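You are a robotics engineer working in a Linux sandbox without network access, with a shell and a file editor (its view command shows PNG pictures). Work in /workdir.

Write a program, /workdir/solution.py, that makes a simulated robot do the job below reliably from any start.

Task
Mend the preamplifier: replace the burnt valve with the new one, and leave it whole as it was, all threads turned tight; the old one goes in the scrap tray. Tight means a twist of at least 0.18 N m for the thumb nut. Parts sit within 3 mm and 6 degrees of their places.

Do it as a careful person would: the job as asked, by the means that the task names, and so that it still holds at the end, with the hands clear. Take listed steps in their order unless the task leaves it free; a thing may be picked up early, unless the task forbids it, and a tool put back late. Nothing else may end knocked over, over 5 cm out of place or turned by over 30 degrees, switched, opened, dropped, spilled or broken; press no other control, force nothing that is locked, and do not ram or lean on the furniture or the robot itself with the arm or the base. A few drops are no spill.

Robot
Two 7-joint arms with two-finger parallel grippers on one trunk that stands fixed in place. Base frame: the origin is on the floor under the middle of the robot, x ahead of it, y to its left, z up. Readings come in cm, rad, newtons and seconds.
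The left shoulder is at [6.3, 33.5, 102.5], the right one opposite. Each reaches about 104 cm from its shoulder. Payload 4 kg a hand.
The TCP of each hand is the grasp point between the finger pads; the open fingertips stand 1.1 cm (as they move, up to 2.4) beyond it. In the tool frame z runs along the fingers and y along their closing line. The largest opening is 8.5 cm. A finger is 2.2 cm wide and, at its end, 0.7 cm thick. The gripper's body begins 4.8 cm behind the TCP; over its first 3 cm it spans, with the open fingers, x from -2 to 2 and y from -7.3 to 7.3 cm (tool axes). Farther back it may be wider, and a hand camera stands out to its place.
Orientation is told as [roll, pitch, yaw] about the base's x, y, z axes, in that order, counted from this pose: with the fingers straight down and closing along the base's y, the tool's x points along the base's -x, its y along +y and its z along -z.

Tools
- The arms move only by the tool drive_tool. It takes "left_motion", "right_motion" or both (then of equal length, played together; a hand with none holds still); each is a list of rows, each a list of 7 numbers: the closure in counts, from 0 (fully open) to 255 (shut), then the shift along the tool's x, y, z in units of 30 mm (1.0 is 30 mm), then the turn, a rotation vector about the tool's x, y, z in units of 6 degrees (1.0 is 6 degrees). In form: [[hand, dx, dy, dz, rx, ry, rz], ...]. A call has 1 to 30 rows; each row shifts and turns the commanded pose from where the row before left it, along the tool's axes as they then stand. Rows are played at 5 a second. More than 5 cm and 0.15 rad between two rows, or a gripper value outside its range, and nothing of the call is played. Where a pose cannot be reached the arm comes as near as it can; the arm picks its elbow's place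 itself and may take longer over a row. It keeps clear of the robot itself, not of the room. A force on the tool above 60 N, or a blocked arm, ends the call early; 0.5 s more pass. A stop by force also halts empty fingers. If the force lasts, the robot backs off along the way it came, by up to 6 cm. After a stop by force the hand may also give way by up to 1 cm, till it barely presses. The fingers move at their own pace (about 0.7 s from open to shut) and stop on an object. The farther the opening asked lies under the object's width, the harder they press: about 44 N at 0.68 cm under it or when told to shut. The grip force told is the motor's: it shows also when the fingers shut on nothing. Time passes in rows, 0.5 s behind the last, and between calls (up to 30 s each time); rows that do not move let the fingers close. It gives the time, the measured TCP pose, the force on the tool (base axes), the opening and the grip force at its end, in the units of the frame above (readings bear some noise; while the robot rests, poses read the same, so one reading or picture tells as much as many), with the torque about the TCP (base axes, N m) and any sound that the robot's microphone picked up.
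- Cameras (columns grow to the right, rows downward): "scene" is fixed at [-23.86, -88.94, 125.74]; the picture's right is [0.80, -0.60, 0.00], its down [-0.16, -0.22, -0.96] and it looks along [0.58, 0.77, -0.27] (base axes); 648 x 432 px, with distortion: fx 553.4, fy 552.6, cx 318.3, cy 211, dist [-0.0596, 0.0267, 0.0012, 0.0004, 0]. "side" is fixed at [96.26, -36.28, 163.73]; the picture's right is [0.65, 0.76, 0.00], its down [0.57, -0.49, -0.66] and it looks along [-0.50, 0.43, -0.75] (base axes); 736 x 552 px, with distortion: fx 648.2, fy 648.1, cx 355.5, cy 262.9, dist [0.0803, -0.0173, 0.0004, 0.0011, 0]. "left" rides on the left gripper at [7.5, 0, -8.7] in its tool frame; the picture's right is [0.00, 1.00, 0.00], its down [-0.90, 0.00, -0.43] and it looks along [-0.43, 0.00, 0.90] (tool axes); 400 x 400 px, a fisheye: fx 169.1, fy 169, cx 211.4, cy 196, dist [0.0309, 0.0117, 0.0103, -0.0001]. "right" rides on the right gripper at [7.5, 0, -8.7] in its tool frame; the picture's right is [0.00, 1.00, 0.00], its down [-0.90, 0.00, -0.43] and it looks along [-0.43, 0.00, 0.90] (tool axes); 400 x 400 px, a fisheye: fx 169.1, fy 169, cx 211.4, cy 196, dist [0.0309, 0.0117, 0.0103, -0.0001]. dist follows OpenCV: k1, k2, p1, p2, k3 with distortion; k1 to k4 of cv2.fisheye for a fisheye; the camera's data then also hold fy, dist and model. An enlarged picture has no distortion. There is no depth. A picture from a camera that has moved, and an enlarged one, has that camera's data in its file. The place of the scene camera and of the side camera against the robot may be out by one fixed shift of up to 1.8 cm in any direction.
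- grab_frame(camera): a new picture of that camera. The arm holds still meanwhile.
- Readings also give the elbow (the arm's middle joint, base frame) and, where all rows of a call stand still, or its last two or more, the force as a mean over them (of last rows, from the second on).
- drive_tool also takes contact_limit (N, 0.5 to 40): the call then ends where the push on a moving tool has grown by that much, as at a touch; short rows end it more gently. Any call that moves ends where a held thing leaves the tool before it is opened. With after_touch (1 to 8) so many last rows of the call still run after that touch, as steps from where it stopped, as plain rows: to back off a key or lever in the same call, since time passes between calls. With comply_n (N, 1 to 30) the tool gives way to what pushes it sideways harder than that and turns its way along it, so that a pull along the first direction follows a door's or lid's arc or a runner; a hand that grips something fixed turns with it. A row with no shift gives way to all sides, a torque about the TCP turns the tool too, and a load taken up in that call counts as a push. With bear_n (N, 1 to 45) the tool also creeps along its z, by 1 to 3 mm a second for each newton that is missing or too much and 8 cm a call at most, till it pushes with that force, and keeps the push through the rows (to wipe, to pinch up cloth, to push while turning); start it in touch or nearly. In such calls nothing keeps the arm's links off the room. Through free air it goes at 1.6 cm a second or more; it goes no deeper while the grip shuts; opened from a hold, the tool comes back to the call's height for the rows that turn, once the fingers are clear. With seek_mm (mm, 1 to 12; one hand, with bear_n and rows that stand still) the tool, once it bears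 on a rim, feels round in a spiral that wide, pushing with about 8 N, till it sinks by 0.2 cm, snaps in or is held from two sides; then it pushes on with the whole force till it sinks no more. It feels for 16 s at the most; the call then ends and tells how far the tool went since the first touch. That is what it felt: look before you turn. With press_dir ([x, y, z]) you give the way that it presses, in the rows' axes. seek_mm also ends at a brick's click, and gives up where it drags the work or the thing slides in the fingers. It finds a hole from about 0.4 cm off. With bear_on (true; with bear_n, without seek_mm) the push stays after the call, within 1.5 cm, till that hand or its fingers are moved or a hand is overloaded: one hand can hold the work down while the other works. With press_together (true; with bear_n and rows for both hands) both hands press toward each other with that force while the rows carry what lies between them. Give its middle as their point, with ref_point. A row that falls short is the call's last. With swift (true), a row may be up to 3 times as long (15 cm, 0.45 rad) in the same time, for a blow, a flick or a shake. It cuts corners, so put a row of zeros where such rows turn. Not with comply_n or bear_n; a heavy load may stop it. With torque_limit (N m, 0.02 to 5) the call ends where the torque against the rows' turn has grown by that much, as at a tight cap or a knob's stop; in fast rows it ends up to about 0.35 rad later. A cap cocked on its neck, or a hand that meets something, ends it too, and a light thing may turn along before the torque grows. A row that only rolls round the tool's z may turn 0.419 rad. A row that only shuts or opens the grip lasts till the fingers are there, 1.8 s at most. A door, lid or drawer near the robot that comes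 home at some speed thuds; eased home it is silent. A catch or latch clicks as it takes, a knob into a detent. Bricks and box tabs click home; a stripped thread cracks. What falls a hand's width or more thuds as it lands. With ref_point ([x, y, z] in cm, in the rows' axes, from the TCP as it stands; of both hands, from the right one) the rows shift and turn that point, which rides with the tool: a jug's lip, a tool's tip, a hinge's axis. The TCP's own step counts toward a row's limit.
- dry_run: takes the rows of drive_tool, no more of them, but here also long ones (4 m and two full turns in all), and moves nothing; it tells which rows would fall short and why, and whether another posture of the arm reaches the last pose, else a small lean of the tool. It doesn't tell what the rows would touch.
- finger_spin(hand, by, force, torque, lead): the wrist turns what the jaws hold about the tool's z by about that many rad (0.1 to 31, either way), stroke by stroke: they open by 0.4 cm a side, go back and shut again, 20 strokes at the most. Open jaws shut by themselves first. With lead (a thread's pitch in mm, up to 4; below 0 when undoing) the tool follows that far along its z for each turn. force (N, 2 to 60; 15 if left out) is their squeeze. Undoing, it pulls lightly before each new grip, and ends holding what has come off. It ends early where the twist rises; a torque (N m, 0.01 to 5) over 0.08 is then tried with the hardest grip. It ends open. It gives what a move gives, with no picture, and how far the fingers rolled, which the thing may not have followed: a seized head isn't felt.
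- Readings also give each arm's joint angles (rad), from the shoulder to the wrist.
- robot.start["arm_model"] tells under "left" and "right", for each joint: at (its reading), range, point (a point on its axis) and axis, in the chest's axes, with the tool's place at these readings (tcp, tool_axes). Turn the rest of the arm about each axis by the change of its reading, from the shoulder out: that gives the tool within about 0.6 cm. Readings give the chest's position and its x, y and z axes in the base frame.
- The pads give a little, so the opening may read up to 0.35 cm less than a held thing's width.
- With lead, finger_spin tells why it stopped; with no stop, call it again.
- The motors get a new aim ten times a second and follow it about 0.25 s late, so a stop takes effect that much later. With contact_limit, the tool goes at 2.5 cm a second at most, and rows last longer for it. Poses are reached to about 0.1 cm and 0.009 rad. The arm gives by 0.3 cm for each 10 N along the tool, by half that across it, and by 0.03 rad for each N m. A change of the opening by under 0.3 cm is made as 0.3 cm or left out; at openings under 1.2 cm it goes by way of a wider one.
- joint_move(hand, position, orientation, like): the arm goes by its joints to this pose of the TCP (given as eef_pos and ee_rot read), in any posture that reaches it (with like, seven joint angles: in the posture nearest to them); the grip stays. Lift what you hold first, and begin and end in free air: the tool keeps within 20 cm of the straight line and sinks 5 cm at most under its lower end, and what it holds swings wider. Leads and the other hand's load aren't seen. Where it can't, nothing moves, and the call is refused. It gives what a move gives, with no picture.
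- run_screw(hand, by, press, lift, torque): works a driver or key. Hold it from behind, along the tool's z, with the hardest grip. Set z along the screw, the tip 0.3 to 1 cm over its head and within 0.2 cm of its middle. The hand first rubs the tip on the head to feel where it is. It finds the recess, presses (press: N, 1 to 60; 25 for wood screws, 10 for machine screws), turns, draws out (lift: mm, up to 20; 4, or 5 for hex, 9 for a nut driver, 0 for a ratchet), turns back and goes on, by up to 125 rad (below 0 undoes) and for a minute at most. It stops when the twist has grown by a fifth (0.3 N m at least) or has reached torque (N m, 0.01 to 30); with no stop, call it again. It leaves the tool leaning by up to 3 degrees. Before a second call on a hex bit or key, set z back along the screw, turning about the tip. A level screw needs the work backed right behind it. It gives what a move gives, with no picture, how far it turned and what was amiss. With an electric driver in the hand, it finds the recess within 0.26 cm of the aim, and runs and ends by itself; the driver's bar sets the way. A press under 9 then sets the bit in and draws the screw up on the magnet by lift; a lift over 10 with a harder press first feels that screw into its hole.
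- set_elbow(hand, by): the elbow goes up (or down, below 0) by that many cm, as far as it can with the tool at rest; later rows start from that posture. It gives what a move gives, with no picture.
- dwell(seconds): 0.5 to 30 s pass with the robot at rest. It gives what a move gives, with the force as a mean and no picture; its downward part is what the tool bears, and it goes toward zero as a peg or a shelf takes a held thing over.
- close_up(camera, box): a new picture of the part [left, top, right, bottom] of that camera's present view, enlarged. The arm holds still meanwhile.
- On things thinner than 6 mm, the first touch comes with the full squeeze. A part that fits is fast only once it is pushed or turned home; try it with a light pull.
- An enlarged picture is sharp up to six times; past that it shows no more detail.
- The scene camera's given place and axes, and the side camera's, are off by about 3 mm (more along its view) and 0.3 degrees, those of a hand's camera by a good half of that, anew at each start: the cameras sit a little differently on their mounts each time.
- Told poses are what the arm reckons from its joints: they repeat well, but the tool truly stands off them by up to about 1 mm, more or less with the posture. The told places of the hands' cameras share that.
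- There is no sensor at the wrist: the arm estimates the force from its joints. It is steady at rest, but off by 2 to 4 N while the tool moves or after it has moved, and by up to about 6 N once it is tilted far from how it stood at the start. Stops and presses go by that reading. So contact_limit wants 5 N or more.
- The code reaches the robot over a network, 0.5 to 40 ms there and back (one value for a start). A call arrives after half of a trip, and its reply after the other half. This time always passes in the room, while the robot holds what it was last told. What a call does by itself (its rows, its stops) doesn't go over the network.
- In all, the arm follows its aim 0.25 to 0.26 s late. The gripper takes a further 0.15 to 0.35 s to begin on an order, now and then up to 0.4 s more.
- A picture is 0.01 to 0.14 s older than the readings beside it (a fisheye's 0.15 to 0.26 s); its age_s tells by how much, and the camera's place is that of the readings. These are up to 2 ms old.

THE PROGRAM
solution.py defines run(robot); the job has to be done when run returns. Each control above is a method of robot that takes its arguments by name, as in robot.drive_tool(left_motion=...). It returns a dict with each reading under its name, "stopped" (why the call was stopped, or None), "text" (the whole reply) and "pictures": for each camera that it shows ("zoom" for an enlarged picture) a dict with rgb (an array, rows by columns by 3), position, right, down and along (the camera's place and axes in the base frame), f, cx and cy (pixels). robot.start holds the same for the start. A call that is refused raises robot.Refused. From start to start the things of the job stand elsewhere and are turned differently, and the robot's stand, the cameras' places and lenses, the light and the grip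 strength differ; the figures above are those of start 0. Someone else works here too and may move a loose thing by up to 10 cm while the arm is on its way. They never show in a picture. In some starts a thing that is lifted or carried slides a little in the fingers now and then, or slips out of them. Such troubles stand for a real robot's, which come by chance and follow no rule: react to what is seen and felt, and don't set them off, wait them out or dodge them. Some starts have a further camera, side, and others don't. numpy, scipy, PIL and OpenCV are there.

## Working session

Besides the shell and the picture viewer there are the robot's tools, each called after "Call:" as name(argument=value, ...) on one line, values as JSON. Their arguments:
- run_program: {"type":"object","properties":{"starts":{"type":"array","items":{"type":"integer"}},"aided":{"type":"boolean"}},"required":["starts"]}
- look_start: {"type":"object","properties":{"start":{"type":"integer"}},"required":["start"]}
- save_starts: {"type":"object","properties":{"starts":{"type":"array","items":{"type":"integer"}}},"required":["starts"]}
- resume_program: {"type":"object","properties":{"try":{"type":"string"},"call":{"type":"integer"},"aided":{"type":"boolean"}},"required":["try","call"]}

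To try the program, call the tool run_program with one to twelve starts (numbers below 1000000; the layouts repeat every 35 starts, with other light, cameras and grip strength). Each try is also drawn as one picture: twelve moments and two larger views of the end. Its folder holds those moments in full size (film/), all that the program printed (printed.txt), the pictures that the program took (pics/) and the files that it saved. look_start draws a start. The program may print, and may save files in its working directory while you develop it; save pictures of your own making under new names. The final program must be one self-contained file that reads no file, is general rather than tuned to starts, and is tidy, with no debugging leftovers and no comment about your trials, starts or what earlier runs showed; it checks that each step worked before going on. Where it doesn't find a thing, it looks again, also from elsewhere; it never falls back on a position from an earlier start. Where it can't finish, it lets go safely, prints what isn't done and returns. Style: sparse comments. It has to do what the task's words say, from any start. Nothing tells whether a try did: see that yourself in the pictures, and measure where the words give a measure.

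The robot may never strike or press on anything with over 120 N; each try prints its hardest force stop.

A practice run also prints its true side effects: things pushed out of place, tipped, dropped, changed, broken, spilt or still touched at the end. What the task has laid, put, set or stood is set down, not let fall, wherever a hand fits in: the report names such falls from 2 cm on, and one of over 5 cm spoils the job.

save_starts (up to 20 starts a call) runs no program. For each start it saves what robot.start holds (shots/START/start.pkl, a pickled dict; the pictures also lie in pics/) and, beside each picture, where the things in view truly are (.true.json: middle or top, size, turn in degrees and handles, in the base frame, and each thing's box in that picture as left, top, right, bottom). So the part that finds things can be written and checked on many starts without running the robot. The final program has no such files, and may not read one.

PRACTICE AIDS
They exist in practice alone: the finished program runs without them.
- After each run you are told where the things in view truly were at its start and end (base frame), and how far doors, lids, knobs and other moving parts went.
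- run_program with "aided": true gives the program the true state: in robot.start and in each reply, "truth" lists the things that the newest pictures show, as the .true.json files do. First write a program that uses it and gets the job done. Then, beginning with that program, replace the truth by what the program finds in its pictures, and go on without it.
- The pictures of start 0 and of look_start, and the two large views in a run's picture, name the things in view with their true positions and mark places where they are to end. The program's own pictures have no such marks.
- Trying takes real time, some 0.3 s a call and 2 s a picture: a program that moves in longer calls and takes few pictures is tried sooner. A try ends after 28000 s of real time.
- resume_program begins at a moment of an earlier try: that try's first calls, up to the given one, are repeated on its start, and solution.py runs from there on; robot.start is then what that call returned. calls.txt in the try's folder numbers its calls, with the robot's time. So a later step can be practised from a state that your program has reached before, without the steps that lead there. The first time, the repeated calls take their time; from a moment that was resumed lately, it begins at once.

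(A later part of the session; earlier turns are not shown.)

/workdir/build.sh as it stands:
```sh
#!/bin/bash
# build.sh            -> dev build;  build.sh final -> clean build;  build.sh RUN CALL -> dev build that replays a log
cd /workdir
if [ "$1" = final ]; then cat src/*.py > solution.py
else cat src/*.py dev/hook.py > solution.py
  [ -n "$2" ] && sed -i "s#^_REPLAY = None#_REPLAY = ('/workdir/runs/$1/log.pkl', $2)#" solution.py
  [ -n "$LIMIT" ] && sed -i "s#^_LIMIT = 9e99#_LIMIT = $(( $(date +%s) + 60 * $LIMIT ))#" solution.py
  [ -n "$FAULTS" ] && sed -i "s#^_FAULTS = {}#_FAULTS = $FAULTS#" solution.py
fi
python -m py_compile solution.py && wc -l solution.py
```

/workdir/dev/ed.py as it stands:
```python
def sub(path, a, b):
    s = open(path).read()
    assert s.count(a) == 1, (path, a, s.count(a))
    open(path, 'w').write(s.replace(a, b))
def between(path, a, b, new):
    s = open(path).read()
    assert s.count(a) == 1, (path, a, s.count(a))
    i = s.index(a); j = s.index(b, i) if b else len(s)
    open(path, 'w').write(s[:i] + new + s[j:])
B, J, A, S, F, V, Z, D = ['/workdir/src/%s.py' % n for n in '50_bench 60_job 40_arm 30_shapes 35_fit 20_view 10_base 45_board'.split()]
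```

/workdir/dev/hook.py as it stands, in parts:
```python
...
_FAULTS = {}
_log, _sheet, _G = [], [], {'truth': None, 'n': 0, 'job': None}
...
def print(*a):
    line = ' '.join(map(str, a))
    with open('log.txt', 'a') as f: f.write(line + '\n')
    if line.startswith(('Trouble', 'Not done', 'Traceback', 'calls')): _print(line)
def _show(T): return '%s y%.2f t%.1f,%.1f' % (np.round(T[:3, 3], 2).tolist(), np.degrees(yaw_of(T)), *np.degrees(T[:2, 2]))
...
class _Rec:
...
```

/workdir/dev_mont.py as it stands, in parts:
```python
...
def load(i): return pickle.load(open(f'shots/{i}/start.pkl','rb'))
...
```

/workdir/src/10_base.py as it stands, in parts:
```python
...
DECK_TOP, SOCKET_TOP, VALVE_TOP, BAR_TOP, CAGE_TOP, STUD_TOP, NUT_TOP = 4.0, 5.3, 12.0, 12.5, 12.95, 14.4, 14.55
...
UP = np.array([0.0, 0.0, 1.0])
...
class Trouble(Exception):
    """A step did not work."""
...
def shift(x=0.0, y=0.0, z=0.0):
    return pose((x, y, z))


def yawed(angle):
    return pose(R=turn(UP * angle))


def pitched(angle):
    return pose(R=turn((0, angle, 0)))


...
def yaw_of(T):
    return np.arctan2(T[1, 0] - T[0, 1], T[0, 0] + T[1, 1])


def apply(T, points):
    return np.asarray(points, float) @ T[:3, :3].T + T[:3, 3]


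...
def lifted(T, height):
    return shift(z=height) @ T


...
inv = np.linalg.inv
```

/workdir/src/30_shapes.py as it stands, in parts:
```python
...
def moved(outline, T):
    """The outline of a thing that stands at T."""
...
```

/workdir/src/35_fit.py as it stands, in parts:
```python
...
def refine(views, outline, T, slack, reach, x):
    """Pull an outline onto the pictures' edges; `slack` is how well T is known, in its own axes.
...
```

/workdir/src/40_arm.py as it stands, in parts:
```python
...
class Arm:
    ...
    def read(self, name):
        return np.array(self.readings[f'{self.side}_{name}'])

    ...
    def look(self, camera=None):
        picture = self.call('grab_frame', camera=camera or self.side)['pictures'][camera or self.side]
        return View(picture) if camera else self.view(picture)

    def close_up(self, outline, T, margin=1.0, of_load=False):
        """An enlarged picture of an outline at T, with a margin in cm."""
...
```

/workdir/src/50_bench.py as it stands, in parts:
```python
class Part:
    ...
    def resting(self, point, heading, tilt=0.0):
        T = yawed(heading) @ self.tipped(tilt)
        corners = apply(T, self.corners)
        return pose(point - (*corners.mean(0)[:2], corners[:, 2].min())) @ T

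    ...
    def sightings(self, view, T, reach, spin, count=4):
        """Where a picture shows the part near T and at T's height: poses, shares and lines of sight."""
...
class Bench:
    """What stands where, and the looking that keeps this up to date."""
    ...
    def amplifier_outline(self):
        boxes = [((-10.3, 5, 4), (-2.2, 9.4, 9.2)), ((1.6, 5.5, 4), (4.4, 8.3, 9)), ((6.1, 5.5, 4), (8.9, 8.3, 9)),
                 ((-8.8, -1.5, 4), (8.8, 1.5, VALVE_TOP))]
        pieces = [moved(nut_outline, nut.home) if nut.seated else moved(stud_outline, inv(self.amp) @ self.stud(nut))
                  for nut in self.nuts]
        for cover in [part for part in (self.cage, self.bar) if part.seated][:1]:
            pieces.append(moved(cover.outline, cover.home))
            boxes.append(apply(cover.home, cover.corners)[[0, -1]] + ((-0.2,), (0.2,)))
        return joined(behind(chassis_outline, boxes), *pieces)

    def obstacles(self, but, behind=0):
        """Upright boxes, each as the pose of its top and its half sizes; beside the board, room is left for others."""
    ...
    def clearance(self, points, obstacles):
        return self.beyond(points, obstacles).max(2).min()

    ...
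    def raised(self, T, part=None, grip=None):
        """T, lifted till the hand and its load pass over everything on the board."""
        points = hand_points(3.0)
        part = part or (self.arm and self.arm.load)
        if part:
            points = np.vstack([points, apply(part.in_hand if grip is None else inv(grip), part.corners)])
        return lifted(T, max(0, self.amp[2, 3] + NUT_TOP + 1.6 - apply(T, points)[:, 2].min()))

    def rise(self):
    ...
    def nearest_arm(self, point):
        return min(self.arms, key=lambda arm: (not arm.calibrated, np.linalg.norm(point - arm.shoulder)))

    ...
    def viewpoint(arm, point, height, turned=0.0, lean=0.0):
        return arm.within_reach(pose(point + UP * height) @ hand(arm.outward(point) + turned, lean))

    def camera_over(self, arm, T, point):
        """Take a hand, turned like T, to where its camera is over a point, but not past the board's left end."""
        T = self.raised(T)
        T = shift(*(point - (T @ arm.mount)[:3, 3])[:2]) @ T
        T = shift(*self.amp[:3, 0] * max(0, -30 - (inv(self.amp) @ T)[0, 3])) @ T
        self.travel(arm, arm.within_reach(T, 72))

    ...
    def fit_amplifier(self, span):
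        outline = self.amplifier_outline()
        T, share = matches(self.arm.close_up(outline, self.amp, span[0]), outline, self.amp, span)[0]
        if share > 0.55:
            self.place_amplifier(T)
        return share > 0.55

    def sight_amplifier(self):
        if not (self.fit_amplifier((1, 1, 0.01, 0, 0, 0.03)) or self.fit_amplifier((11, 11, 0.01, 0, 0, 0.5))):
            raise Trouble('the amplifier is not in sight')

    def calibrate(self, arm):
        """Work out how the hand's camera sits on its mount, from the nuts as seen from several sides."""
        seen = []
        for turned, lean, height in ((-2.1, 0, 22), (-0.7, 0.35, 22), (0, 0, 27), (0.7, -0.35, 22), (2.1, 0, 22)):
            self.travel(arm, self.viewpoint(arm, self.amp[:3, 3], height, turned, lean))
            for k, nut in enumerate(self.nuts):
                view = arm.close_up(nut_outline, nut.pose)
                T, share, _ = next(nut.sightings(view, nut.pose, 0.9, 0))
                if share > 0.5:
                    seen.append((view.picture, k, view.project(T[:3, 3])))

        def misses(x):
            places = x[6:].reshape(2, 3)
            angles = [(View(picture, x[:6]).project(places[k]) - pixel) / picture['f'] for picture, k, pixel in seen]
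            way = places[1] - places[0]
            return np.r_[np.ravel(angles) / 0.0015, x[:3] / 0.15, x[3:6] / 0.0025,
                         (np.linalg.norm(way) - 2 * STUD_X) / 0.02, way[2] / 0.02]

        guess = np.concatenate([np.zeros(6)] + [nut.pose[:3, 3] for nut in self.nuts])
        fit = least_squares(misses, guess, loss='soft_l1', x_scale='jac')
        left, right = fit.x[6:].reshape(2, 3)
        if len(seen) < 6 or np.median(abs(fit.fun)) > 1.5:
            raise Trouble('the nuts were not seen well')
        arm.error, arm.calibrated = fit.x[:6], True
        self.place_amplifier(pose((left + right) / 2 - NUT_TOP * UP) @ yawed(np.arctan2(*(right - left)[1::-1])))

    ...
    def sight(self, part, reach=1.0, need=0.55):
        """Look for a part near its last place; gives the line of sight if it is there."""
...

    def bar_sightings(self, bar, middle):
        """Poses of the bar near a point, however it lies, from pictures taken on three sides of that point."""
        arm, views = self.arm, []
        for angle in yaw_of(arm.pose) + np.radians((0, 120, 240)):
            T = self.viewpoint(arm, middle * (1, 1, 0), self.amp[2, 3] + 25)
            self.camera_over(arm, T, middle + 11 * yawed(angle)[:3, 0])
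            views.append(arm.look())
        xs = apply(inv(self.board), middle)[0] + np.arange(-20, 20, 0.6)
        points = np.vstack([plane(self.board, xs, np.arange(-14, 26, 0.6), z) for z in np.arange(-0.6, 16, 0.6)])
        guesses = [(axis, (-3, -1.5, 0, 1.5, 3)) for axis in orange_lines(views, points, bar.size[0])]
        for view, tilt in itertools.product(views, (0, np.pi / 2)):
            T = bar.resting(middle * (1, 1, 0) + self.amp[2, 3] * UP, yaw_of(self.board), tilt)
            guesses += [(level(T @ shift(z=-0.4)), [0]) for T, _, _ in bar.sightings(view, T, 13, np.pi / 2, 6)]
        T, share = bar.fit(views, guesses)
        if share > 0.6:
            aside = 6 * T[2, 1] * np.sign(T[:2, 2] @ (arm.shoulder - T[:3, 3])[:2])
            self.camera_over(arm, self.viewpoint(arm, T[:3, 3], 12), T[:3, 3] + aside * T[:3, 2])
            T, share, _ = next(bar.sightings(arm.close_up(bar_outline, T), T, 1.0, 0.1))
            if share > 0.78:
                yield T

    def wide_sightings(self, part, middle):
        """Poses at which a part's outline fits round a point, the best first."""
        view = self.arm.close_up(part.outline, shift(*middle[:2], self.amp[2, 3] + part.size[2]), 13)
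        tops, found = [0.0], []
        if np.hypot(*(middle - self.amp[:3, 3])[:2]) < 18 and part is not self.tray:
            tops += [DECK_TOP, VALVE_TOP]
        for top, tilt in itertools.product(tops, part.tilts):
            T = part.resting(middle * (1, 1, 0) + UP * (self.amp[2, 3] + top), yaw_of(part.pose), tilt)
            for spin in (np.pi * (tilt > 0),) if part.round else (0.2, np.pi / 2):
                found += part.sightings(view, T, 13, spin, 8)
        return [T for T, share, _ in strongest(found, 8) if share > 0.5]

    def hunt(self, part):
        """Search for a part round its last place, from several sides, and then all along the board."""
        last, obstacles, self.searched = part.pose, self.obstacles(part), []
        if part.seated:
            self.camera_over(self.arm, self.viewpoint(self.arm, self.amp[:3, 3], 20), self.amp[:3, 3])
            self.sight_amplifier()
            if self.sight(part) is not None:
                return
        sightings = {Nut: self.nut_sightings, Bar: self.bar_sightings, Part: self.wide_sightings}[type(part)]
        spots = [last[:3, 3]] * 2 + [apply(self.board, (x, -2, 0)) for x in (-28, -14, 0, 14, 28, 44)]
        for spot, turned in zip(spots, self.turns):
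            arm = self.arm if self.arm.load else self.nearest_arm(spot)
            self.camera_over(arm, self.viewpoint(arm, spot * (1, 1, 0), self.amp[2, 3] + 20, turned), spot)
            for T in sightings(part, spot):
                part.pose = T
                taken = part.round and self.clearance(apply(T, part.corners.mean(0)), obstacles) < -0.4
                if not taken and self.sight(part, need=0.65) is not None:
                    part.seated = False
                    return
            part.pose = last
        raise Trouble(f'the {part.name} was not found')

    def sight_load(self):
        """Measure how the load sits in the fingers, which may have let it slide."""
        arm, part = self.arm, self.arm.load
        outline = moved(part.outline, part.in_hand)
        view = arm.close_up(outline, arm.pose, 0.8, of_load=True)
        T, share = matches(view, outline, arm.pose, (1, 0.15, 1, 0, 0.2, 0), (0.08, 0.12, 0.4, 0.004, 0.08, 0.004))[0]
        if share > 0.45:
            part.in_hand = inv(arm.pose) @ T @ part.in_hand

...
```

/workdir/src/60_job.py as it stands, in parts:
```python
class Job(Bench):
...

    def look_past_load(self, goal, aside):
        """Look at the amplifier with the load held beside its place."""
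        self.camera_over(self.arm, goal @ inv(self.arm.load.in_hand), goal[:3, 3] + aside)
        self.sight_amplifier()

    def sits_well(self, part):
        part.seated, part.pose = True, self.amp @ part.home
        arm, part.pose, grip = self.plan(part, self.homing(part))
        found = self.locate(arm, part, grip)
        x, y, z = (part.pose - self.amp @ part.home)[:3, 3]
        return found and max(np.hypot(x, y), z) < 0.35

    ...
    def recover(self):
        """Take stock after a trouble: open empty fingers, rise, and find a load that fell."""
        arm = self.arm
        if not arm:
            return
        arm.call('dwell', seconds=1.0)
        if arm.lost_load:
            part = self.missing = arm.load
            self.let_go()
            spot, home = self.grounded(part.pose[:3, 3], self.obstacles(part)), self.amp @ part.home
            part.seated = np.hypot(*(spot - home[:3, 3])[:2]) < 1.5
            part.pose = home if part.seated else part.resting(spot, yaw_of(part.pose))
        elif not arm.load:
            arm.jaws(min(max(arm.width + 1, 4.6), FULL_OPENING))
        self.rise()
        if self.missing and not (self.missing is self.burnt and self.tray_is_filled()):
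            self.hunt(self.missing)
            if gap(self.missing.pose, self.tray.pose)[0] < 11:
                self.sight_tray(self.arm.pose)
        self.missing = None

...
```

View /workdir/dev/v1.png

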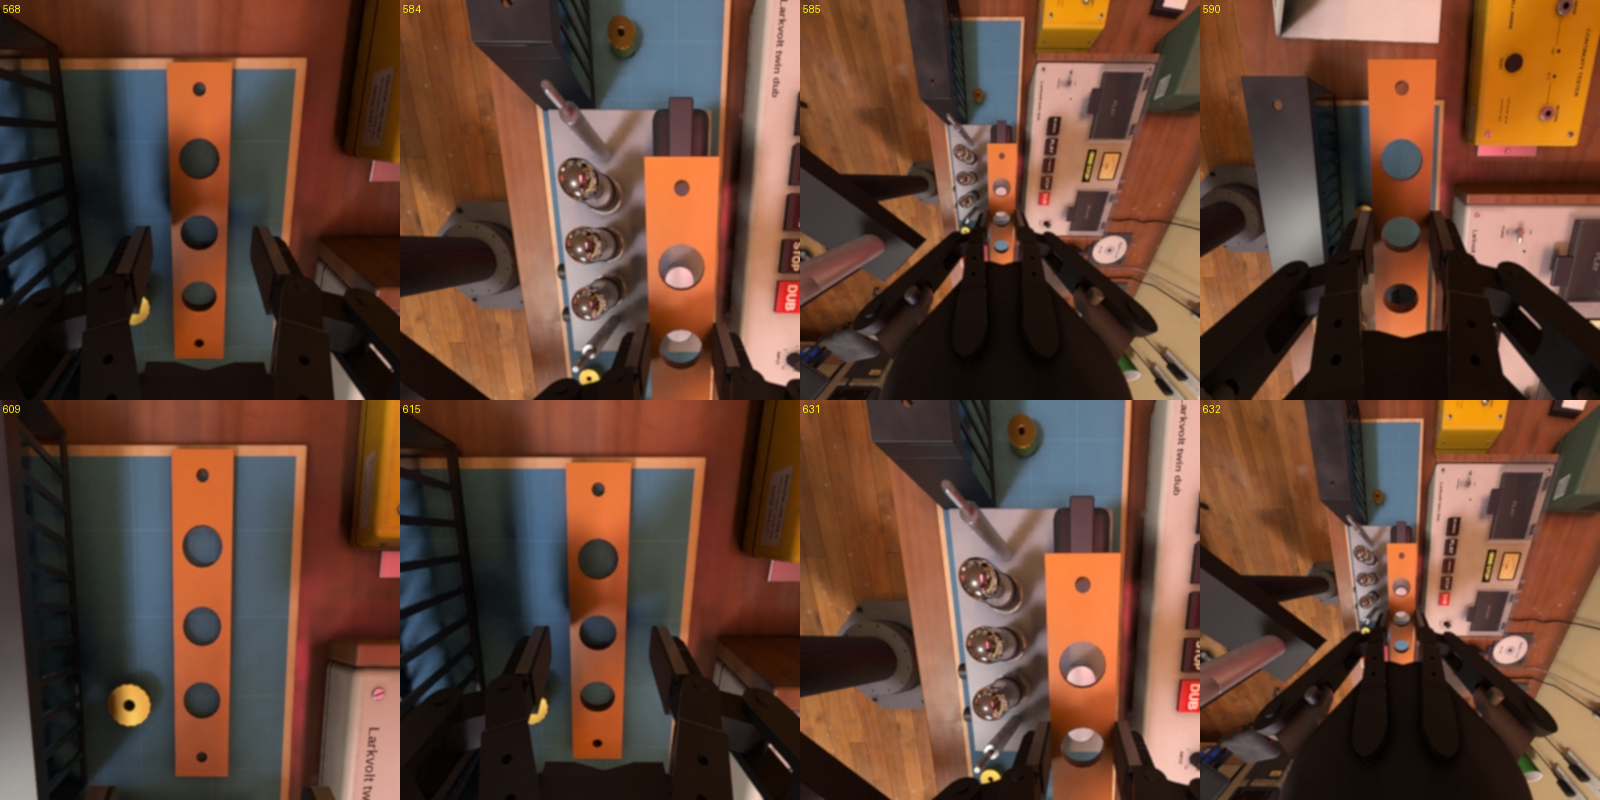

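View /workdir/dev/v.png

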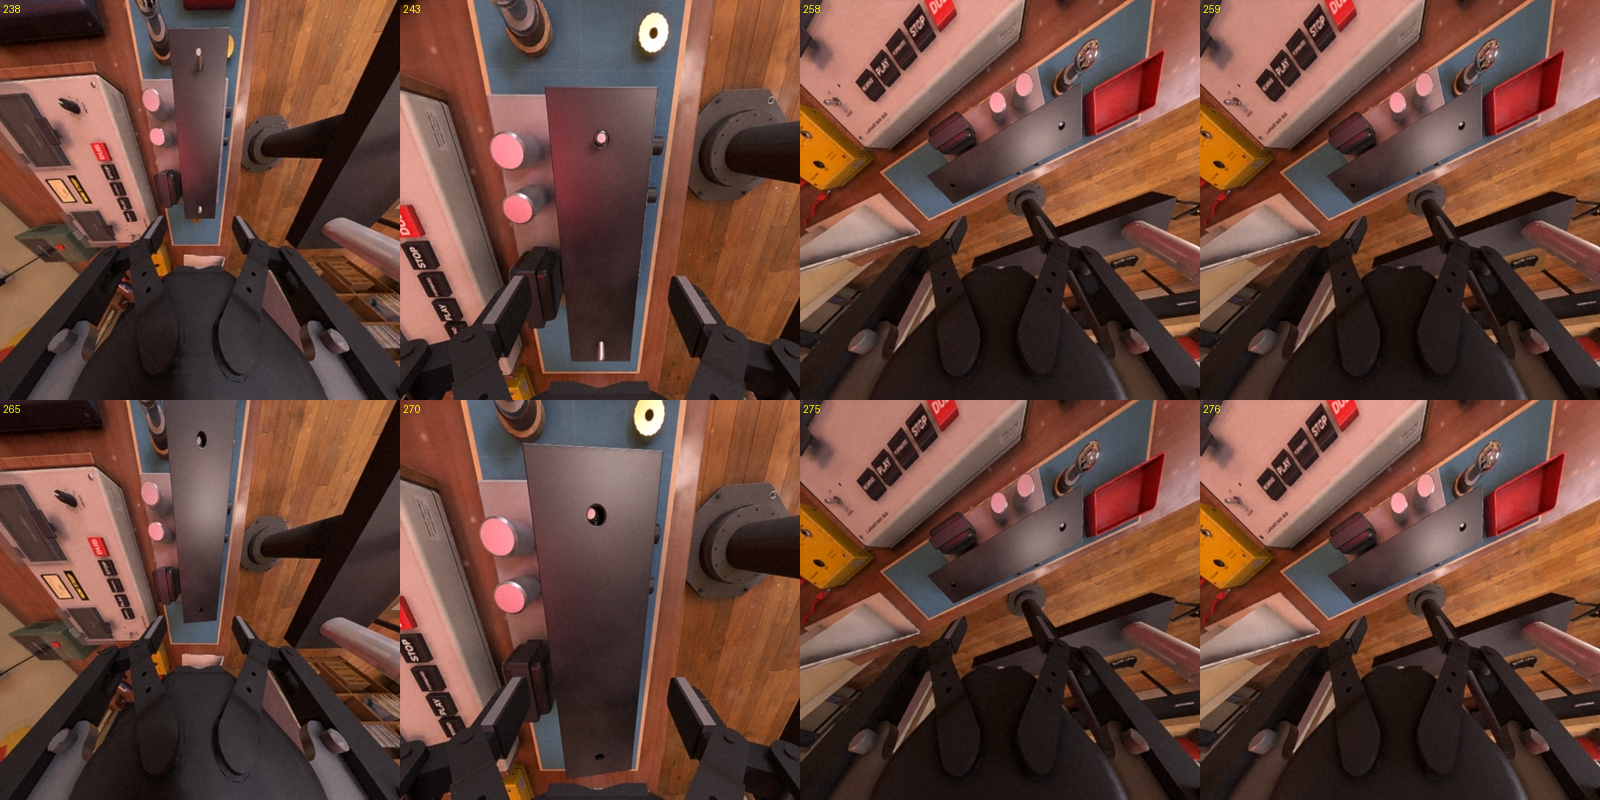

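```bash
cd /workdir && sed -n 215,250p runs/040_start730/calls.txt | tr '\n' ';'; echo; cat dev/hook.py; cat dev/drops.py; cat dev/slips.py
```

```text
215 639.8 s drive_tool;216 640.8 s dwell;217 640.8 s close_up;218 641.7 s drive_tool;219 643.9 s drive_tool;220 644.6 s drive_tool;221 645.3 s drive_tool;222 646.0 s drive_tool;223 646.7 s drive_tool;224 648.7 s drive_tool;225 650.9 s drive_tool;226 652.3 s drive_tool;227 653.8 s dwell;228 655.5 s drive_tool;229 657.7 s drive_tool;230 658.4 s drive_tool;231 659.4 s dwell;232 659.4 s close_up;233 659.5 s close_up;234 661.8 s drive_tool;235 662.5 s drive_tool;236 663.2 s drive_tool;237 664.2 s dwell;238 664.2 s close_up;239 665.4 s drive_tool;240 666.9 s drive_tool;241 667.6 s drive_tool;242 668.7 s dwell;243 668.7 s close_up;244 669.5 s drive_tool;245 671.8 s drive_tool;246 672.7 s drive_tool;247 673.7 s dwell;248 673.8 s close_up;249 673.9 s close_up;250 676.3 s drive_tool;


# ---- development only ----
import pickle as _pk, os as _os, traceback as _tb, time as _time
_REPLAY = None
_LIMIT = 9e99
_FAULTS = {}
_log, _sheet, _G = [], [], {'truth': None, 'n': 0, 'job': None}
_print = print
def print(*a):
    line = ' '.join(map(str, a))
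    with open('log.txt', 'a') as f: f.write(line + '\n')
    if line.startswith(('Trouble', 'Not done', 'Traceback', 'calls')): _print(line)
def _show(T): return '%s y%.2f t%.1f,%.1f' % (np.round(T[:3, 3], 2).tolist(), np.degrees(yaw_of(T)), *np.degrees(T[:2, 2]))
def _pack(r):
    r = dict(r)
    if r.get('pictures'): r['pictures'] = {k: {**p, 'rgb': cv2.imencode('.png', p['rgb'])[1]} for k, p in r['pictures'].items()}
    return r
def _unpack(r):
    r = dict(r)
    if r.get('pictures'): r['pictures'] = {k: {**p, 'rgb': cv2.imdecode(p['rgb'], 1)} for k, p in r['pictures'].items()}
    return r
class _Rec:
    def __init__(s, robot):
        s.robot, s.Refused, s.old = robot, robot.Refused, []
        s.start = robot.start
        if _REPLAY:
            s.old = _pk.load(open(_REPLAY[0], 'rb'))[:_REPLAY[1] + 1]; s.start = _unpack(s.old[0][2])
        _log.append(('start', {}, _pack(s.start))); _G['truth'] = s.start.get('truth')
    def fault(s, name, k):
        """Open the fingers on the way, now and then, to practise the recovery."""
        job = _G['job']; arm = job and job.arm
        if not (_FAULTS and name == 'drive_tool' and arm and arm.load) or len(k) > 1: return
        key = [a for a in _FAULTS if a in arm.load.name]; rows = k[arm.side + '_motion']
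        rng = _G.setdefault('rng', np.random.default_rng(int(1000 * abs(s.start['left_eef_pos'][0] + 7 * s.start['right_eef_pos'][1])) + _FAULTS.get('seed', 0)))
        if not key or len(rows) < 4 or _G.get(arm.load.name, 0) >= _FAULTS[key[0]][1] or rng.random() > _FAULTS[key[0]][0] * len(rows) / 20: return
        _G[arm.load.name] = _G.get(arm.load.name, 0) + 1; i = int(rng.integers(1, len(rows)))
        wide = int(255 * (1 - arm.load.opening / FULL_OPENING))
        s.robot.drive_tool(**{arm.side + '_motion': rows[:i] + [[wide, *row[1:]] for row in rows[i:i + 3]]})
        r = s.robot.drive_tool(**{arm.side + '_motion': [[255] + [0] * 6] * 3})
        print('Trouble INJECTED', arm.load.name, 'at', np.round(apply(inv(job.amp), r[arm.side + '_eef_pos']), 1))
        return {**r, 'stopped': 'injected drop'}
    def __getattr__(s, name):
        def call(**k):
            n = _G['n'] = len(_log)
            if _time.time() > _LIMIT: raise SystemError('dev time limit')
            if n < len(s.old):
                if s.old[n][0] != name: print('!! replay differs', n, name, s.old[n][0])
                r = _unpack(s.old[n][2])
            else:
                r = s.fault(name, k) or getattr(s.robot, name)(**k)
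            _log.append((name, k, _pack(r)))
            if r.get('truth'): _G['truth'] = r['truth']
            h = k.get('hand') or ('left' if 'left_motion' in k else 'right' if 'right_motion' in k else None)
            if h:
                o = {a: b for a, b in k.items() if a in ('contact_limit', 'bear_n', 'seek_mm', 'by')}
                print('   #%d %s %s n%d %s p%s w%.2f F%s q%s' % (n, h[0], name[:5], len(k.get(h + '_motion', [])), o or '', r[h + '_eef_pos'], r[h + '_gripper_width'], r[h + '_force'], np.round(r[h + '_joint angles'], 1).tolist()),
                      *['%s=%s' % (a, r[a]) for a in ('stopped', 'heard', 'fingers rolled') if r.get(a)])
            return r
        return call
_matches = matches
def matches(v, outline, T, span, slack=None, count=4):
    m = _matches(v, outline, T, span, slack, count)
    import sys
    who = sys._getframe(1).f_code.co_name; F, share = m[0]
    if who == 'sightings':
        fr = sys._getframe(2)
        while fr.f_code.co_name.startswith('<'): fr = fr.f_back
        who = fr.f_code.co_name + ':' + fr.f_back.f_code.co_name
    job = _G['job']; P = F @ job.arm.load.in_hand if who == 'sight_load' else F
    near = ''
    ts = [t for t in (_G['truth'] or []) if 'foot_top_z' in t]
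    if who in ('fit_amplifier', 'sight_target'):
        ts = [t for t in ts if t['name'] == 'preamplifier chassis']
        if ts:
            A = shift(*ts[0]['centre'][:2], ts[0]['foot_top_z'][0]) @ yawed(np.radians(ts[0]['yaw'])) @ shift(y=-1.9)
            near = 'inA ' + _show(inv(A) @ P)
    elif ts:
        t = min(ts, key=lambda t: np.linalg.norm(np.r_[t['centre'][:2], t['foot_top_z'][1]] - P[:3, 3]))
        near = '%s err%s tilt%s' % (t['name'], np.round(P[:3, 3] - np.r_[t['centre'][:2], t['foot_top_z'][1]], 2).tolist(), t['tilt'])
    print('  fit #%d %s %s share %s moved %s | %s' % (_G['n'], who, _show(P), [round(float(s), 2) for _, s in m[:3]], _show(inv(T) @ F), near))
    im = v.rgb[..., ::-1].copy(); mk = v.mask(); im[mk < .5] = im[mk < .5] // 2 + np.uint8((60, 0, 60))
    for p in trace(v, outline, F)[0]:
        if np.abs(p).max() < 5000: cv2.circle(im, (int(p[0] * 16), int(p[1] * 16)), 12, (0, 255, 0), -1, cv2.LINE_AA, 4)
    cv2.putText(im, '%d %s %.2f' % (_G['n'], who, share), (3, 16), 0, .6, (0, 255, 255), 1)
    cv2.imwrite('fit_%04d%s.jpg' % (_G['n'], ('_%d' % len(_sheet)) * who.endswith('hunt')), im, [cv2.IMWRITE_JPEG_QUALITY, 92])
    _sheet.append(dict(n=_G['n'], who=who, error=job.arm.error if job.arm else None, cover=v.cover, T=T, F=F, P=P, share=share, span=span, slack=slack,
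                       load=job.arm and job.arm.load and job.arm.load.name, in_hand=job.arm and job.arm.load and job.arm.load.in_hand, tool=job.arm and job.arm.pose))
    return m
_init = Bench.__init__
def _i(self, robot): _G['job'] = self; _init(self, robot)
Bench.__init__ = _i
_cal = Bench.calibrate
def _c(self, arm): _cal(self, arm); print('  CAL', arm.side, np.round(arm.error[:3], 3), np.round(arm.error[3:], 4), _show(self.amp))
Bench.calibrate = _c
_loc = Bench.locate
def _l(self, arm, part, grip):
    b = part.pose; r = _loc(self, arm, part, grip)
    ts = [t for t in (_G['truth'] or []) if 'foot_top_z' in t]; e = ''
    if ts:
        t = min(ts, key=lambda t: np.linalg.norm(np.r_[t['centre'][:2], t['foot_top_z'][1]] - part.pose[:3, 3]))
        e = '%s err%s' % (t['name'], np.round(part.pose[:3, 3] - np.r_[t['centre'][:2], t['foot_top_z'][1]], 2).tolist())
    print('  LOC #%d' % _G['n'], part.name, r, _show(part.pose), 'by', np.round((part.pose - b)[:3, 3], 2).tolist(), e); return r
Bench.locate = _l
_bs = Bench.bar_sightings
def _b(self, bar, middle):
    n0 = len(_log); got = False
    for T in _bs(self, bar, middle):
        ts = [t for t in (_G['truth'] or []) if t['name'] == 'clamp bar']; got = True
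        print('  BAR #%d' % _G['n'], _show(inv(self.amp) @ T @ shift(z=-0.4)), 'pitch %.0f' % np.degrees(np.arcsin(T[2, 0])), ts and (np.round(apply(inv(self.amp), ts[0]['centre']), 1).tolist(), ts[0]['tilt']))
        yield T
    ts = [t for t in (_G['truth'] or []) if t['name'] == 'clamp bar']
    print('  BAR none', n0, ts and (np.round(apply(inv(self.amp), ts[0]['centre']), 1).tolist(), ts[0]['tilt']))
Bench.bar_sightings = _b
_look = Arm.look
def _lk(self, camera=None):
    v = _look(self, camera); _sheet.append(dict(n=_G['n'], who='look', error=self.error, cover=v.cover)); return v
Arm.look = _lk
_steps = Job.steps
def _s(self):
    rng = np.random.default_rng(int(1000 * abs(self.arms[0].readings['left_eef_pos'][0])) + _FAULTS.get('seed', 0))
    def wrong(part):
        if rng.random() < _FAULTS.get('move', 0):
            a, d = rng.uniform(0, 2 * np.pi), rng.uniform(3, 10)
            part.pose = shift(d * np.cos(a), d * np.sin(a)) @ part.pose
            print('Trouble MOVED', part.name, np.round(apply(inv(self.amp), part.pose[:3, 3]), 1))
    for st in _steps(self):
        if 'move' in _FAULTS:
            if st[0].startswith('put back'): yield 'move', wrong, st[2]
            if st[0].startswith('plug'): yield 'move', wrong, self.new
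            if st[0].endswith('tray'): yield 'move', wrong, self.tray
        yield st
        if st[0] == 'take off the clamp bar':
            for _ in range(_FAULTS.get('loop', 0)):
                yield 'loop on', self.refit, self.bar
                yield 'loop off', self.put_aside, self.bar
Job.steps = _s
_run = run
def run(robot):
    t = _time.time(); rec = _Rec(robot)
    try: _run(rec)
    except Exception: print(_tb.format_exc())
    _pk.dump(_log, open('log.pkl', 'wb')); _pk.dump(_sheet, open('fits.pkl', 'wb'))
    print('calls', len(_log), 'real', round(_time.time() - t), 'began', _time.strftime('%H:%M:%S', _time.gmtime(t)))
exec(open('/workdir/dev/lib.py').read())
import re
for d in sorted(sum([glob.glob('runs/'+g) for g in sys.argv[1:]],[])):
    r=Run(d[5:]); ch=[t for n in range(len(r.log)) for t in r.truth(n,'preamplifier chassis')]
    if not ch: continue
    ch=ch[0]; A=shift(*ch['centre'][:2],76.9)@yawed(np.radians(ch['yaw']))@shift(y=-1.9); n=0; inj=False
    for l in open(d+'/log.txt'):
        m=re.search(r'#(\d+)',l)
        if m: n=int(m[1])
        if 'INJECTED' in l: inj=True
        if 'left the fingers' in l:
            if 'nut' in l:
                m=n+1
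                while m<len(r.log)-1 and r.log[m][0] not in('grab_frame','close_up'): m+=1
                k=r.log[n][1]; h='left' if 'left_motion' in k else 'right'
                print(d[5:],n,'inj' if inj else 'REAL','hand',np.round(apply(inv(A),r.log[n][2][h+'_eef_pos'])).tolist(),l[13:18],[(np.round(apply(inv(A),t['centre']),1).tolist(),t['tilt']) for t in r.truth(m,'thumb nut')])
            inj=False
# slips.py BATCHGLOB : true motion of the load in the tool's frame
exec(open('dev/lib.py').read())
for d in sorted(sum([glob.glob('runs/'+g) for g in sys.argv[1:]],[])):
    r=Run(d[5:]); out=[]; held=None; total=0
    for n,(c,k,rep) in enumerate(r.log):
        h='left' if 'left_motion' in k else 'right' if 'right_motion' in k else None
        if not h: continue
        cl=k[h+'_motion'][-1][0]
        if cl<255:
            if held: total+=rep['time_s']-held[2]
            held=None; continue
        T=pose(rep[h+'_eef_pos'],Rotation.from_euler('xyz',rep[h+'_ee_rot']).as_matrix()@DOWN)
        ts=[t for t in rep.get('truth') or [] if 'centre' in t and t['name'] in ('thumb nut','valve','burnt valve','clamp bar','valve cage')]
        if held is None:
            w=rep[h+'_gripper_width']; names=['thumb nut'] if w<2.65 else ['valve','burnt valve'] if w<3.1 else ['clamp bar'] if w<4 else ['valve cage']
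            ts=[t for t in ts if t['name'] in names]
            if not ts: continue
            t=min(ts,key=lambda t:np.linalg.norm(t['centre'][:2]-T[:2,3])); held=[t['name'],apply(inv(T),t['centre']),rep['time_s'],t['tilt']]; continue
        ts=[t for t in ts if t['name']==held[0]]
        if not ts: continue
        t=min(ts,key=lambda t:np.linalg.norm(apply(inv(T),t['centre'])-held[1])); p=apply(inv(T),t['centre'])
        if np.linalg.norm(p-held[1])>0.33:
            out.append('%d %s +%.0fs %s%s'%(n,held[0].split()[-1],rep['time_s']-held[2],'DROP' if rep[h+'_gripper_width']<2.35 else np.round(p-held[1],1).tolist(),' t%d'%t['tilt'] if t['tilt']>2 else '')); held[1]=p
    print(d[5:],'held %.0fs'%total,'; '.join(out).replace(', ',','))
```

```bash
cd /workdir && cat dev/lib.py; cat > dev/t26.py <<'EOF'
exec(open('/workdir/dev/lib.py').read())
import collections
st=collections.defaultdict(list)
for d in sorted(glob.glob('runs/03[056]_*')+glob.glob('runs/02[01]_*')):
    try: fits=pickle.load(open(d+'/fits.pkl','rb'))
    except Exception as e: continue
    for f in fits:
        if 'share' in f and f['who'] in ('fit_amplifier','sight_target','sight_load') : st[f['who'],f['load'],d[5:8] if f['load']=='clamp bar' else ''].append(f['share'])
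for k,v in sorted(st.items(),key=str): print(k,len(v),np.round(np.percentile(v,[0,5,25,50,100]),2))
EOF
python dev/t26.py
```

```text
import pickle,sys,glob,time
for _f in sorted(glob.glob('/workdir/src/*.py')): exec(compile(open(_f).read(),_f,'exec'))
def overlay(view,outline,T,label='',size=500):
    s=size/view.rgb.shape[1]
    im=cv2.resize(view.rgb[...,::-1],None,fx=s,fy=s,interpolation=cv2.INTER_CUBIC)
    m=cv2.resize(view.mask(),im.shape[1::-1])
    im[(m>.2)&(m<.8)]=(255,0,255)
    if outline is not None:
        for p in (trace(view,outline,T)[0]+.5)*s-.5:
            if np.abs(p).max()<5000: cv2.circle(im,(int(p[0]*16),int(p[1]*16)),16,(0,255,0),-1,cv2.LINE_AA,4)
    cv2.putText(im,label,(3,14),0,.5,(0,255,255),1)
    out=np.zeros((size,size,3),np.uint8); out[:im.shape[0]]=im[:size]
    return out
def sheet(ims,cols=3,name='v/m.png'):
    ims=list(ims)
    while len(ims)%cols: ims.append(ims[0]*0)
    cv2.imwrite(name,np.vstack([np.hstack(ims[i:i+cols]) for i in range(0,len(ims),cols)]))
def show(T): return '%s yaw %.2f tilt %.2f,%.2f'%(np.round(T[:3,3],3),np.degrees(yaw_of(T)),*np.degrees(T[:2,2]))
def unpack(p): return {**p,'rgb':cv2.imdecode(p['rgb'],1)}
class Run:
    def __init__(s,name):
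        s.log=pickle.load(open(f'/workdir/runs/{name}/log.pkl','rb')); s.fits=pickle.load(open(f'/workdir/runs/{name}/fits.pkl','rb')); s.by={f['n']:f for f in s.fits}
    def view(s,n,error=None):
        f=s.by[n]; p=list(s.log[n][2]['pictures'].values())[0]
        return View(unpack(p),f['error'] if error is None else error,f['cover'])
    def truth(s,n,name): return [t for t in s.log[n][2].get('truth') or [] if t['name']==name and 'centre' in t]
def score(v,edges,T,blur=1.0):
    px,nr,_=trace(v,lambda e:edges,T)
    return np.log1p(v.edge_strength(px[None],nr[None,:,::-1]*(1,-1),blur)/.03).mean()
def peaks(xs,ys,k=3):
    ys=np.array(ys); i=[j for j in range(1,len(ys)-1) if ys[j]>ys[j-1] and ys[j]>=ys[j+1]]; i.sort(key=lambda j:-ys[j])
    return ' '.join('%.2f(%.1f)'%(xs[j],ys[j]) for j in i[:k])
('fit_amplifier', 'cage', '') 44 [0.84 0.85 0.87 0.89 0.92]
('fit_amplifier', 'clamp bar', '020') 6 [0.78 0.79 0.83 0.85 0.88]
('fit_amplifier', 'clamp bar', '021') 9 [0.69 0.73 0.82 0.83 0.88]
('fit_amplifier', 'clamp bar', '030') 11 [0.76 0.76 0.77 0.81 0.88]
('fit_amplifier', 'clamp bar', '035') 19 [0.78 0.79 0.82 0.84 0.9 ]
('fit_amplifier', 'clamp bar', '036') 9 [0.81 0.81 0.83 0.84 0.92]
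('fit_amplifier', 'left nut', '') 44 [0.74 0.81 0.85 0.87 0.92]
('fit_amplifier', 'new valve', '') 47 [0.83 0.83 0.88 0.92 0.98]
('fit_amplifier', 'right nut', '') 43 [0.63 0.77 0.85 0.88 0.97]
('fit_amplifier', None, '') 115 [0.74 0.8  0.87 0.91 0.95]
('sight_load', 'burnt valve', '') 90 [0.85 0.88 0.92 0.93 0.96]
('sight_load', 'cage', '') 199 [0.7  0.72 0.77 0.8  0.99]
('sight_load', 'clamp bar', '020') 24 [0.87 0.88 0.91 0.93 0.98]
('sight_load', 'clamp bar', '021') 36 [0.85 0.86 0.91 0.93 0.98]
('sight_load', 'clamp bar', '030') 46 [0.84 0.86 0.91 0.93 0.97]
('sight_load', 'clamp bar', '035') 76 [0.81 0.85 0.89 0.93 0.97]
('sight_load', 'clamp bar', '036') 36 [0.82 0.86 0.92 0.93 0.98]
('sight_load', 'left nut', '') 223 [0.43 0.66 0.76 0.79 0.89]
('sight_load', 'new valve', '') 95 [0.73 0.75 0.87 0.9  0.98]
('sight_load', 'right nut', '') 210 [0.43 0.66 0.74 0.79 0.9 ]
('sight_target', 'cage', '') 88 [0.   0.86 0.93 0.95 0.99]
('sight_target', 'clamp bar', '020') 12 [0.92 0.93 0.95 0.96 0.98]
('sight_target', 'clamp bar', '021') 18 [0.9  0.93 0.94 0.95 0.97]
('sight_target', 'clamp bar', '030') 22 [0.88 0.91 0.94 0.94 0.98]
('sight_target', 'clamp bar', '035') 38 [0.   0.92 0.94 0.95 0.98]
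('sight_target', 'clamp bar', '036') 18 [0.   0.   0.89 0.92 0.98]
('sight_target', 'left nut', '') 44 [0.9  0.91 0.94 0.96 1.  ]
('sight_target', 'new valve', '') 47 [0.96 0.97 0.99 0.99 1.  ]
('sight_target', 'right nut', '') 43 [0.84 0.89 0.94 0.96 1.  ]
```

```bash
cd /workdir && python - <<'EOF'
exec(open('dev/ed.py').read())
# amplifier outline: valves count once they are uncovered
sub(B, """        for cover in [part for part in (self.cage, self.bar) if part.seated][:1]:
            pieces.append(moved(cover.outline, cover.home))
            boxes.append(apply(cover.home, cover.corners)[[0, -1]] + ((-0.2,), (0.2,)))
""", """        covers = [part for part in (self.cage, self.bar) if part.seated][:1]
        boxes += [apply(cover.home, cover.corners)[[0, -1]] + ((-0.2,), (0.2,)) for cover in covers]
        pieces += [moved(part.outline, part.home) for part in covers or (*self.valves, self.new) if part.seated]
""")
sub(B, """        return lifted(T, max(0, self.amp[2, 3] + NUT_TOP + 1.6 - apply(T, points)[:, 2].min()))
""", """        tops = [apply(cover.pose, cover.corners)[:, 2].max() for cover in (self.cage, self.bar) if cover is not part]
        return lifted(T, max(0, max(self.amp[2, 3] + NUT_TOP, *tops) + 1.6 - apply(T, points)[:, 2].min()))
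""")
between(B, "    def sight_amplifier(self):", "    def calibrate", """    def sight_amplifier(self):
        return self.fit_amplifier((1, 1, 0.01, 0, 0, 0.03)) or self.fit_amplifier((11, 11, 0.01, 0, 0, 0.5))

""")
between(B, "    def bar_sightings(self, bar, middle):", "        xs = apply(inv(self.board), middle)[0]", '''    def views_round(self, middle):
        """Pictures of a point from three sides."""
        for angle in yaw_of(self.arm.pose) + np.radians((0, 120, 240)):
            T = self.viewpoint(self.arm, middle * (1, 1, 0), self.amp[2, 3] + 25)
            self.camera_over(self.arm, T, middle + 11 * yawed(angle)[:3, 0])
            yield self.arm.look()

    def cage_sightings(self, cage, middle):
        """Poses of the cage near a point, at whatever height and slant it has come to rest."""
        views, guesses = list(self.views_round(middle)), []
        for view, height in itertools.product(views, (0, 3, 6, 9, BAR_TOP)):
            T = cage.resting(middle * (1, 1, 0) + (self.amp[2, 3] + height) * UP, yaw_of(self.board))
            guesses += cage.sightings(view, T, 13, np.pi / 2)
        slack = np.array([2, 2, 2, 0.3, 0.2, 0.1])
        fits = [refine(views, cage_outline, T @ pitched(tilt), slack, 8.0, np.zeros(6))
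                for T, _, _ in strongest(guesses, 30) for tilt in (0, 0.25, -0.25, 0.5, -0.5)]
        fits = [refine(views, cage_outline, T, slack, 5.0, np.zeros(6)) for T, _ in strongest(fits, 5)]
        return [T @ yawed(np.pi * (T[:3, 0] @ self.amp[:3, 0] < 0)) for T, share in strongest(fits, 1) if share > 0.6]

    def bar_sightings(self, bar, middle):
        """Poses of the bar near a point, however it lies."""
        arm, views = self.arm, list(self.views_round(middle))
''')
between(B, "    def wide_sightings(self, part, middle):", "    def sight_load", '''    def wide_sightings(self, part, middle):
        """Poses at which a valve's or the tray's outline fits round a point, the best first."""
        view = self.arm.close_up(part.outline, shift(*middle[:2], self.amp[2, 3] + part.size[2]), 13)
        on_deck, found = part.round and np.hypot(*(middle - self.amp[:3, 3])[:2]) < 18, []
        for height, tilt in itertools.product((0, DECK_TOP)[:1 + on_deck], part.tilts):
            T = part.resting(middle * (1, 1, 0) + UP * (self.amp[2, 3] + height), yaw_of(part.pose), tilt)
            for spin in (np.pi * (tilt > 0),) if part.round else (0.2, np.pi / 2):
                found += part.sightings(view, T, 13, spin, 8)
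        return [T for T, share, _ in strongest(found, 8) if share > 0.5]

    def hunt(self, part):
        """Search for a part round its last place, from several sides, and then all along the board."""
        last, self.searched = part.pose, []
        if part.seated:
            self.camera_over(self.arm, self.viewpoint(self.arm, self.amp[:3, 3], 20), self.amp[:3, 3])
            if self.sight_amplifier() and part.round and self.sight(part) is not None:
                return
        ways = {self.cage: self.cage_sightings, self.bar: self.bar_sightings, **dict.fromkeys(self.nuts, self.nut_sightings)}
        spots = [last[:3, 3]] * 2 + [apply(self.board, (x, -2, 0)) for x in (-28, -14, 0, 14, 28, 44)]
        for spot, turned in zip(spots, self.turns):
            arm = self.arm if self.arm.load else self.nearest_arm(spot)
            self.camera_over(arm, self.viewpoint(arm, spot * (1, 1, 0), self.amp[2, 3] + 20, turned), spot)
            for T in ways.get(part, self.wide_sightings)(part, spot):
                part.pose = T
                taken = part.round and self.clearance(apply(T, part.corners.mean(0)), self.obstacles(part)) < -0.4
                if not taken and self.sight(part, need=0.65) is not None:
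                    part.seated = False
                    return
            part.pose = last
        raise Trouble(f'the {part.name} was not found')

''')
sub(B, """            self.sight_amplifier()
            view = arm.close_up(lambda eye""", """            if not self.sight_amplifier():
                continue
            view = arm.close_up(lambda eye""")
between(J, "    def look_past_load(self, goal, aside):", "    def sits_well", '''    def look_past_load(self, goal, aside):
        """Look at the amplifier with the load held beside its place, or else on the other side of it."""
        for way in (1, -1.3):
            self.camera_over(self.arm, goal @ inv(self.arm.load.in_hand), goal[:3, 3] + way * aside)
            if self.sight_amplifier():
                return
        raise Trouble('the amplifier is not in sight')

''')
sub(J, "part.seated = np.hypot(*(spot - home[:3, 3])[:2]) < 1.5", "part.seated = part.round and np.hypot(*(spot - home[:3, 3])[:2]) < 1.5")
H='/workdir/dev/hook.py'
sub(H, """        if st[0] == 'take off the clamp bar':""", """        if st[0] == 'take off the cage' and 'cageloop' in _FAULTS:
            for _ in range(_FAULTS['cageloop']):
                yield 'loop on', self.refit, self.cage
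                yield 'loop off', self.put_aside, self.cage
            return
        if st[0] == 'take off the clamp bar':""")
sub(H, """_look = Arm.look
""", """_cs = Bench.cage_sightings
def _cg(self, cage, middle):
    r = _cs(self, cage, middle); ts = [t for t in (_G['truth'] or []) if t['name'] == 'valve cage']
    print('Trouble CAGE #%d' % _G['n'], [(_show(inv(self.amp) @ T @ shift(z=-4.475))) for T in r], ts and (np.round(apply(inv(self.amp), ts[0]['centre']), 1).tolist(), ts[0]['tilt']))
    return r
Bench.cage_sightings = _cg
_look = Arm.look
""")
sub(H, """    t = _time.time(); rec = _Rec(robot)
""", """    t = _time.time(); rec = _Rec(robot)
    if any(np.allclose(robot.start['pictures']['left']['position'], p, atol=0.02) for p in _FAULTS.get('skip', ())): _FAULTS.clear()
""")
EOF
grep -n "sight_amplifier" src/*.py; python -c "
import json
for s in (703,709): print(json.load(open('/workdir/runs/040_start%d/pics/000_left.json'%s))['position'])"
```

```text
src/50_bench.py:277:    def sight_amplifier(self):
src/50_bench.py:419:            if self.sight_amplifier() and part.round and self.sight(part) is not None:
src/50_bench.py:455:            if not self.sight_amplifier():
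src/60_job.py:225:            if self.sight_amplifier():
[46.78, -2.23, 115.92]
[26.41, 16.32, 125.71]
```

```bash
cd /workdir && python - <<'EOF'
exec(open('dev/ed.py').read())
sub(B, """        last, self.searched = part.pose, []
        if part.seated:""", """        if part.seated:""")
sub(B, """        ways = {self.cage: self.cage_sightings, self.bar: self.bar_sightings, **dict.fromkeys(self.nuts, self.nut_sightings)}
""", """        last, self.searched = part.pose, []
        ways = {self.cage: self.cage_sightings, self.bar: self.bar_sightings} | dict.fromkeys(self.nuts, self.nut_sightings)
""")
EOF
LIMIT=55 FAULTS="{'cage':(0.35,3),'seed':1,'cageloop':2,'skip':[[46.78,-2.23,115.92],[26.41,16.32,125.71]]}" ./build.sh
```

```text
1676 solution.py
```

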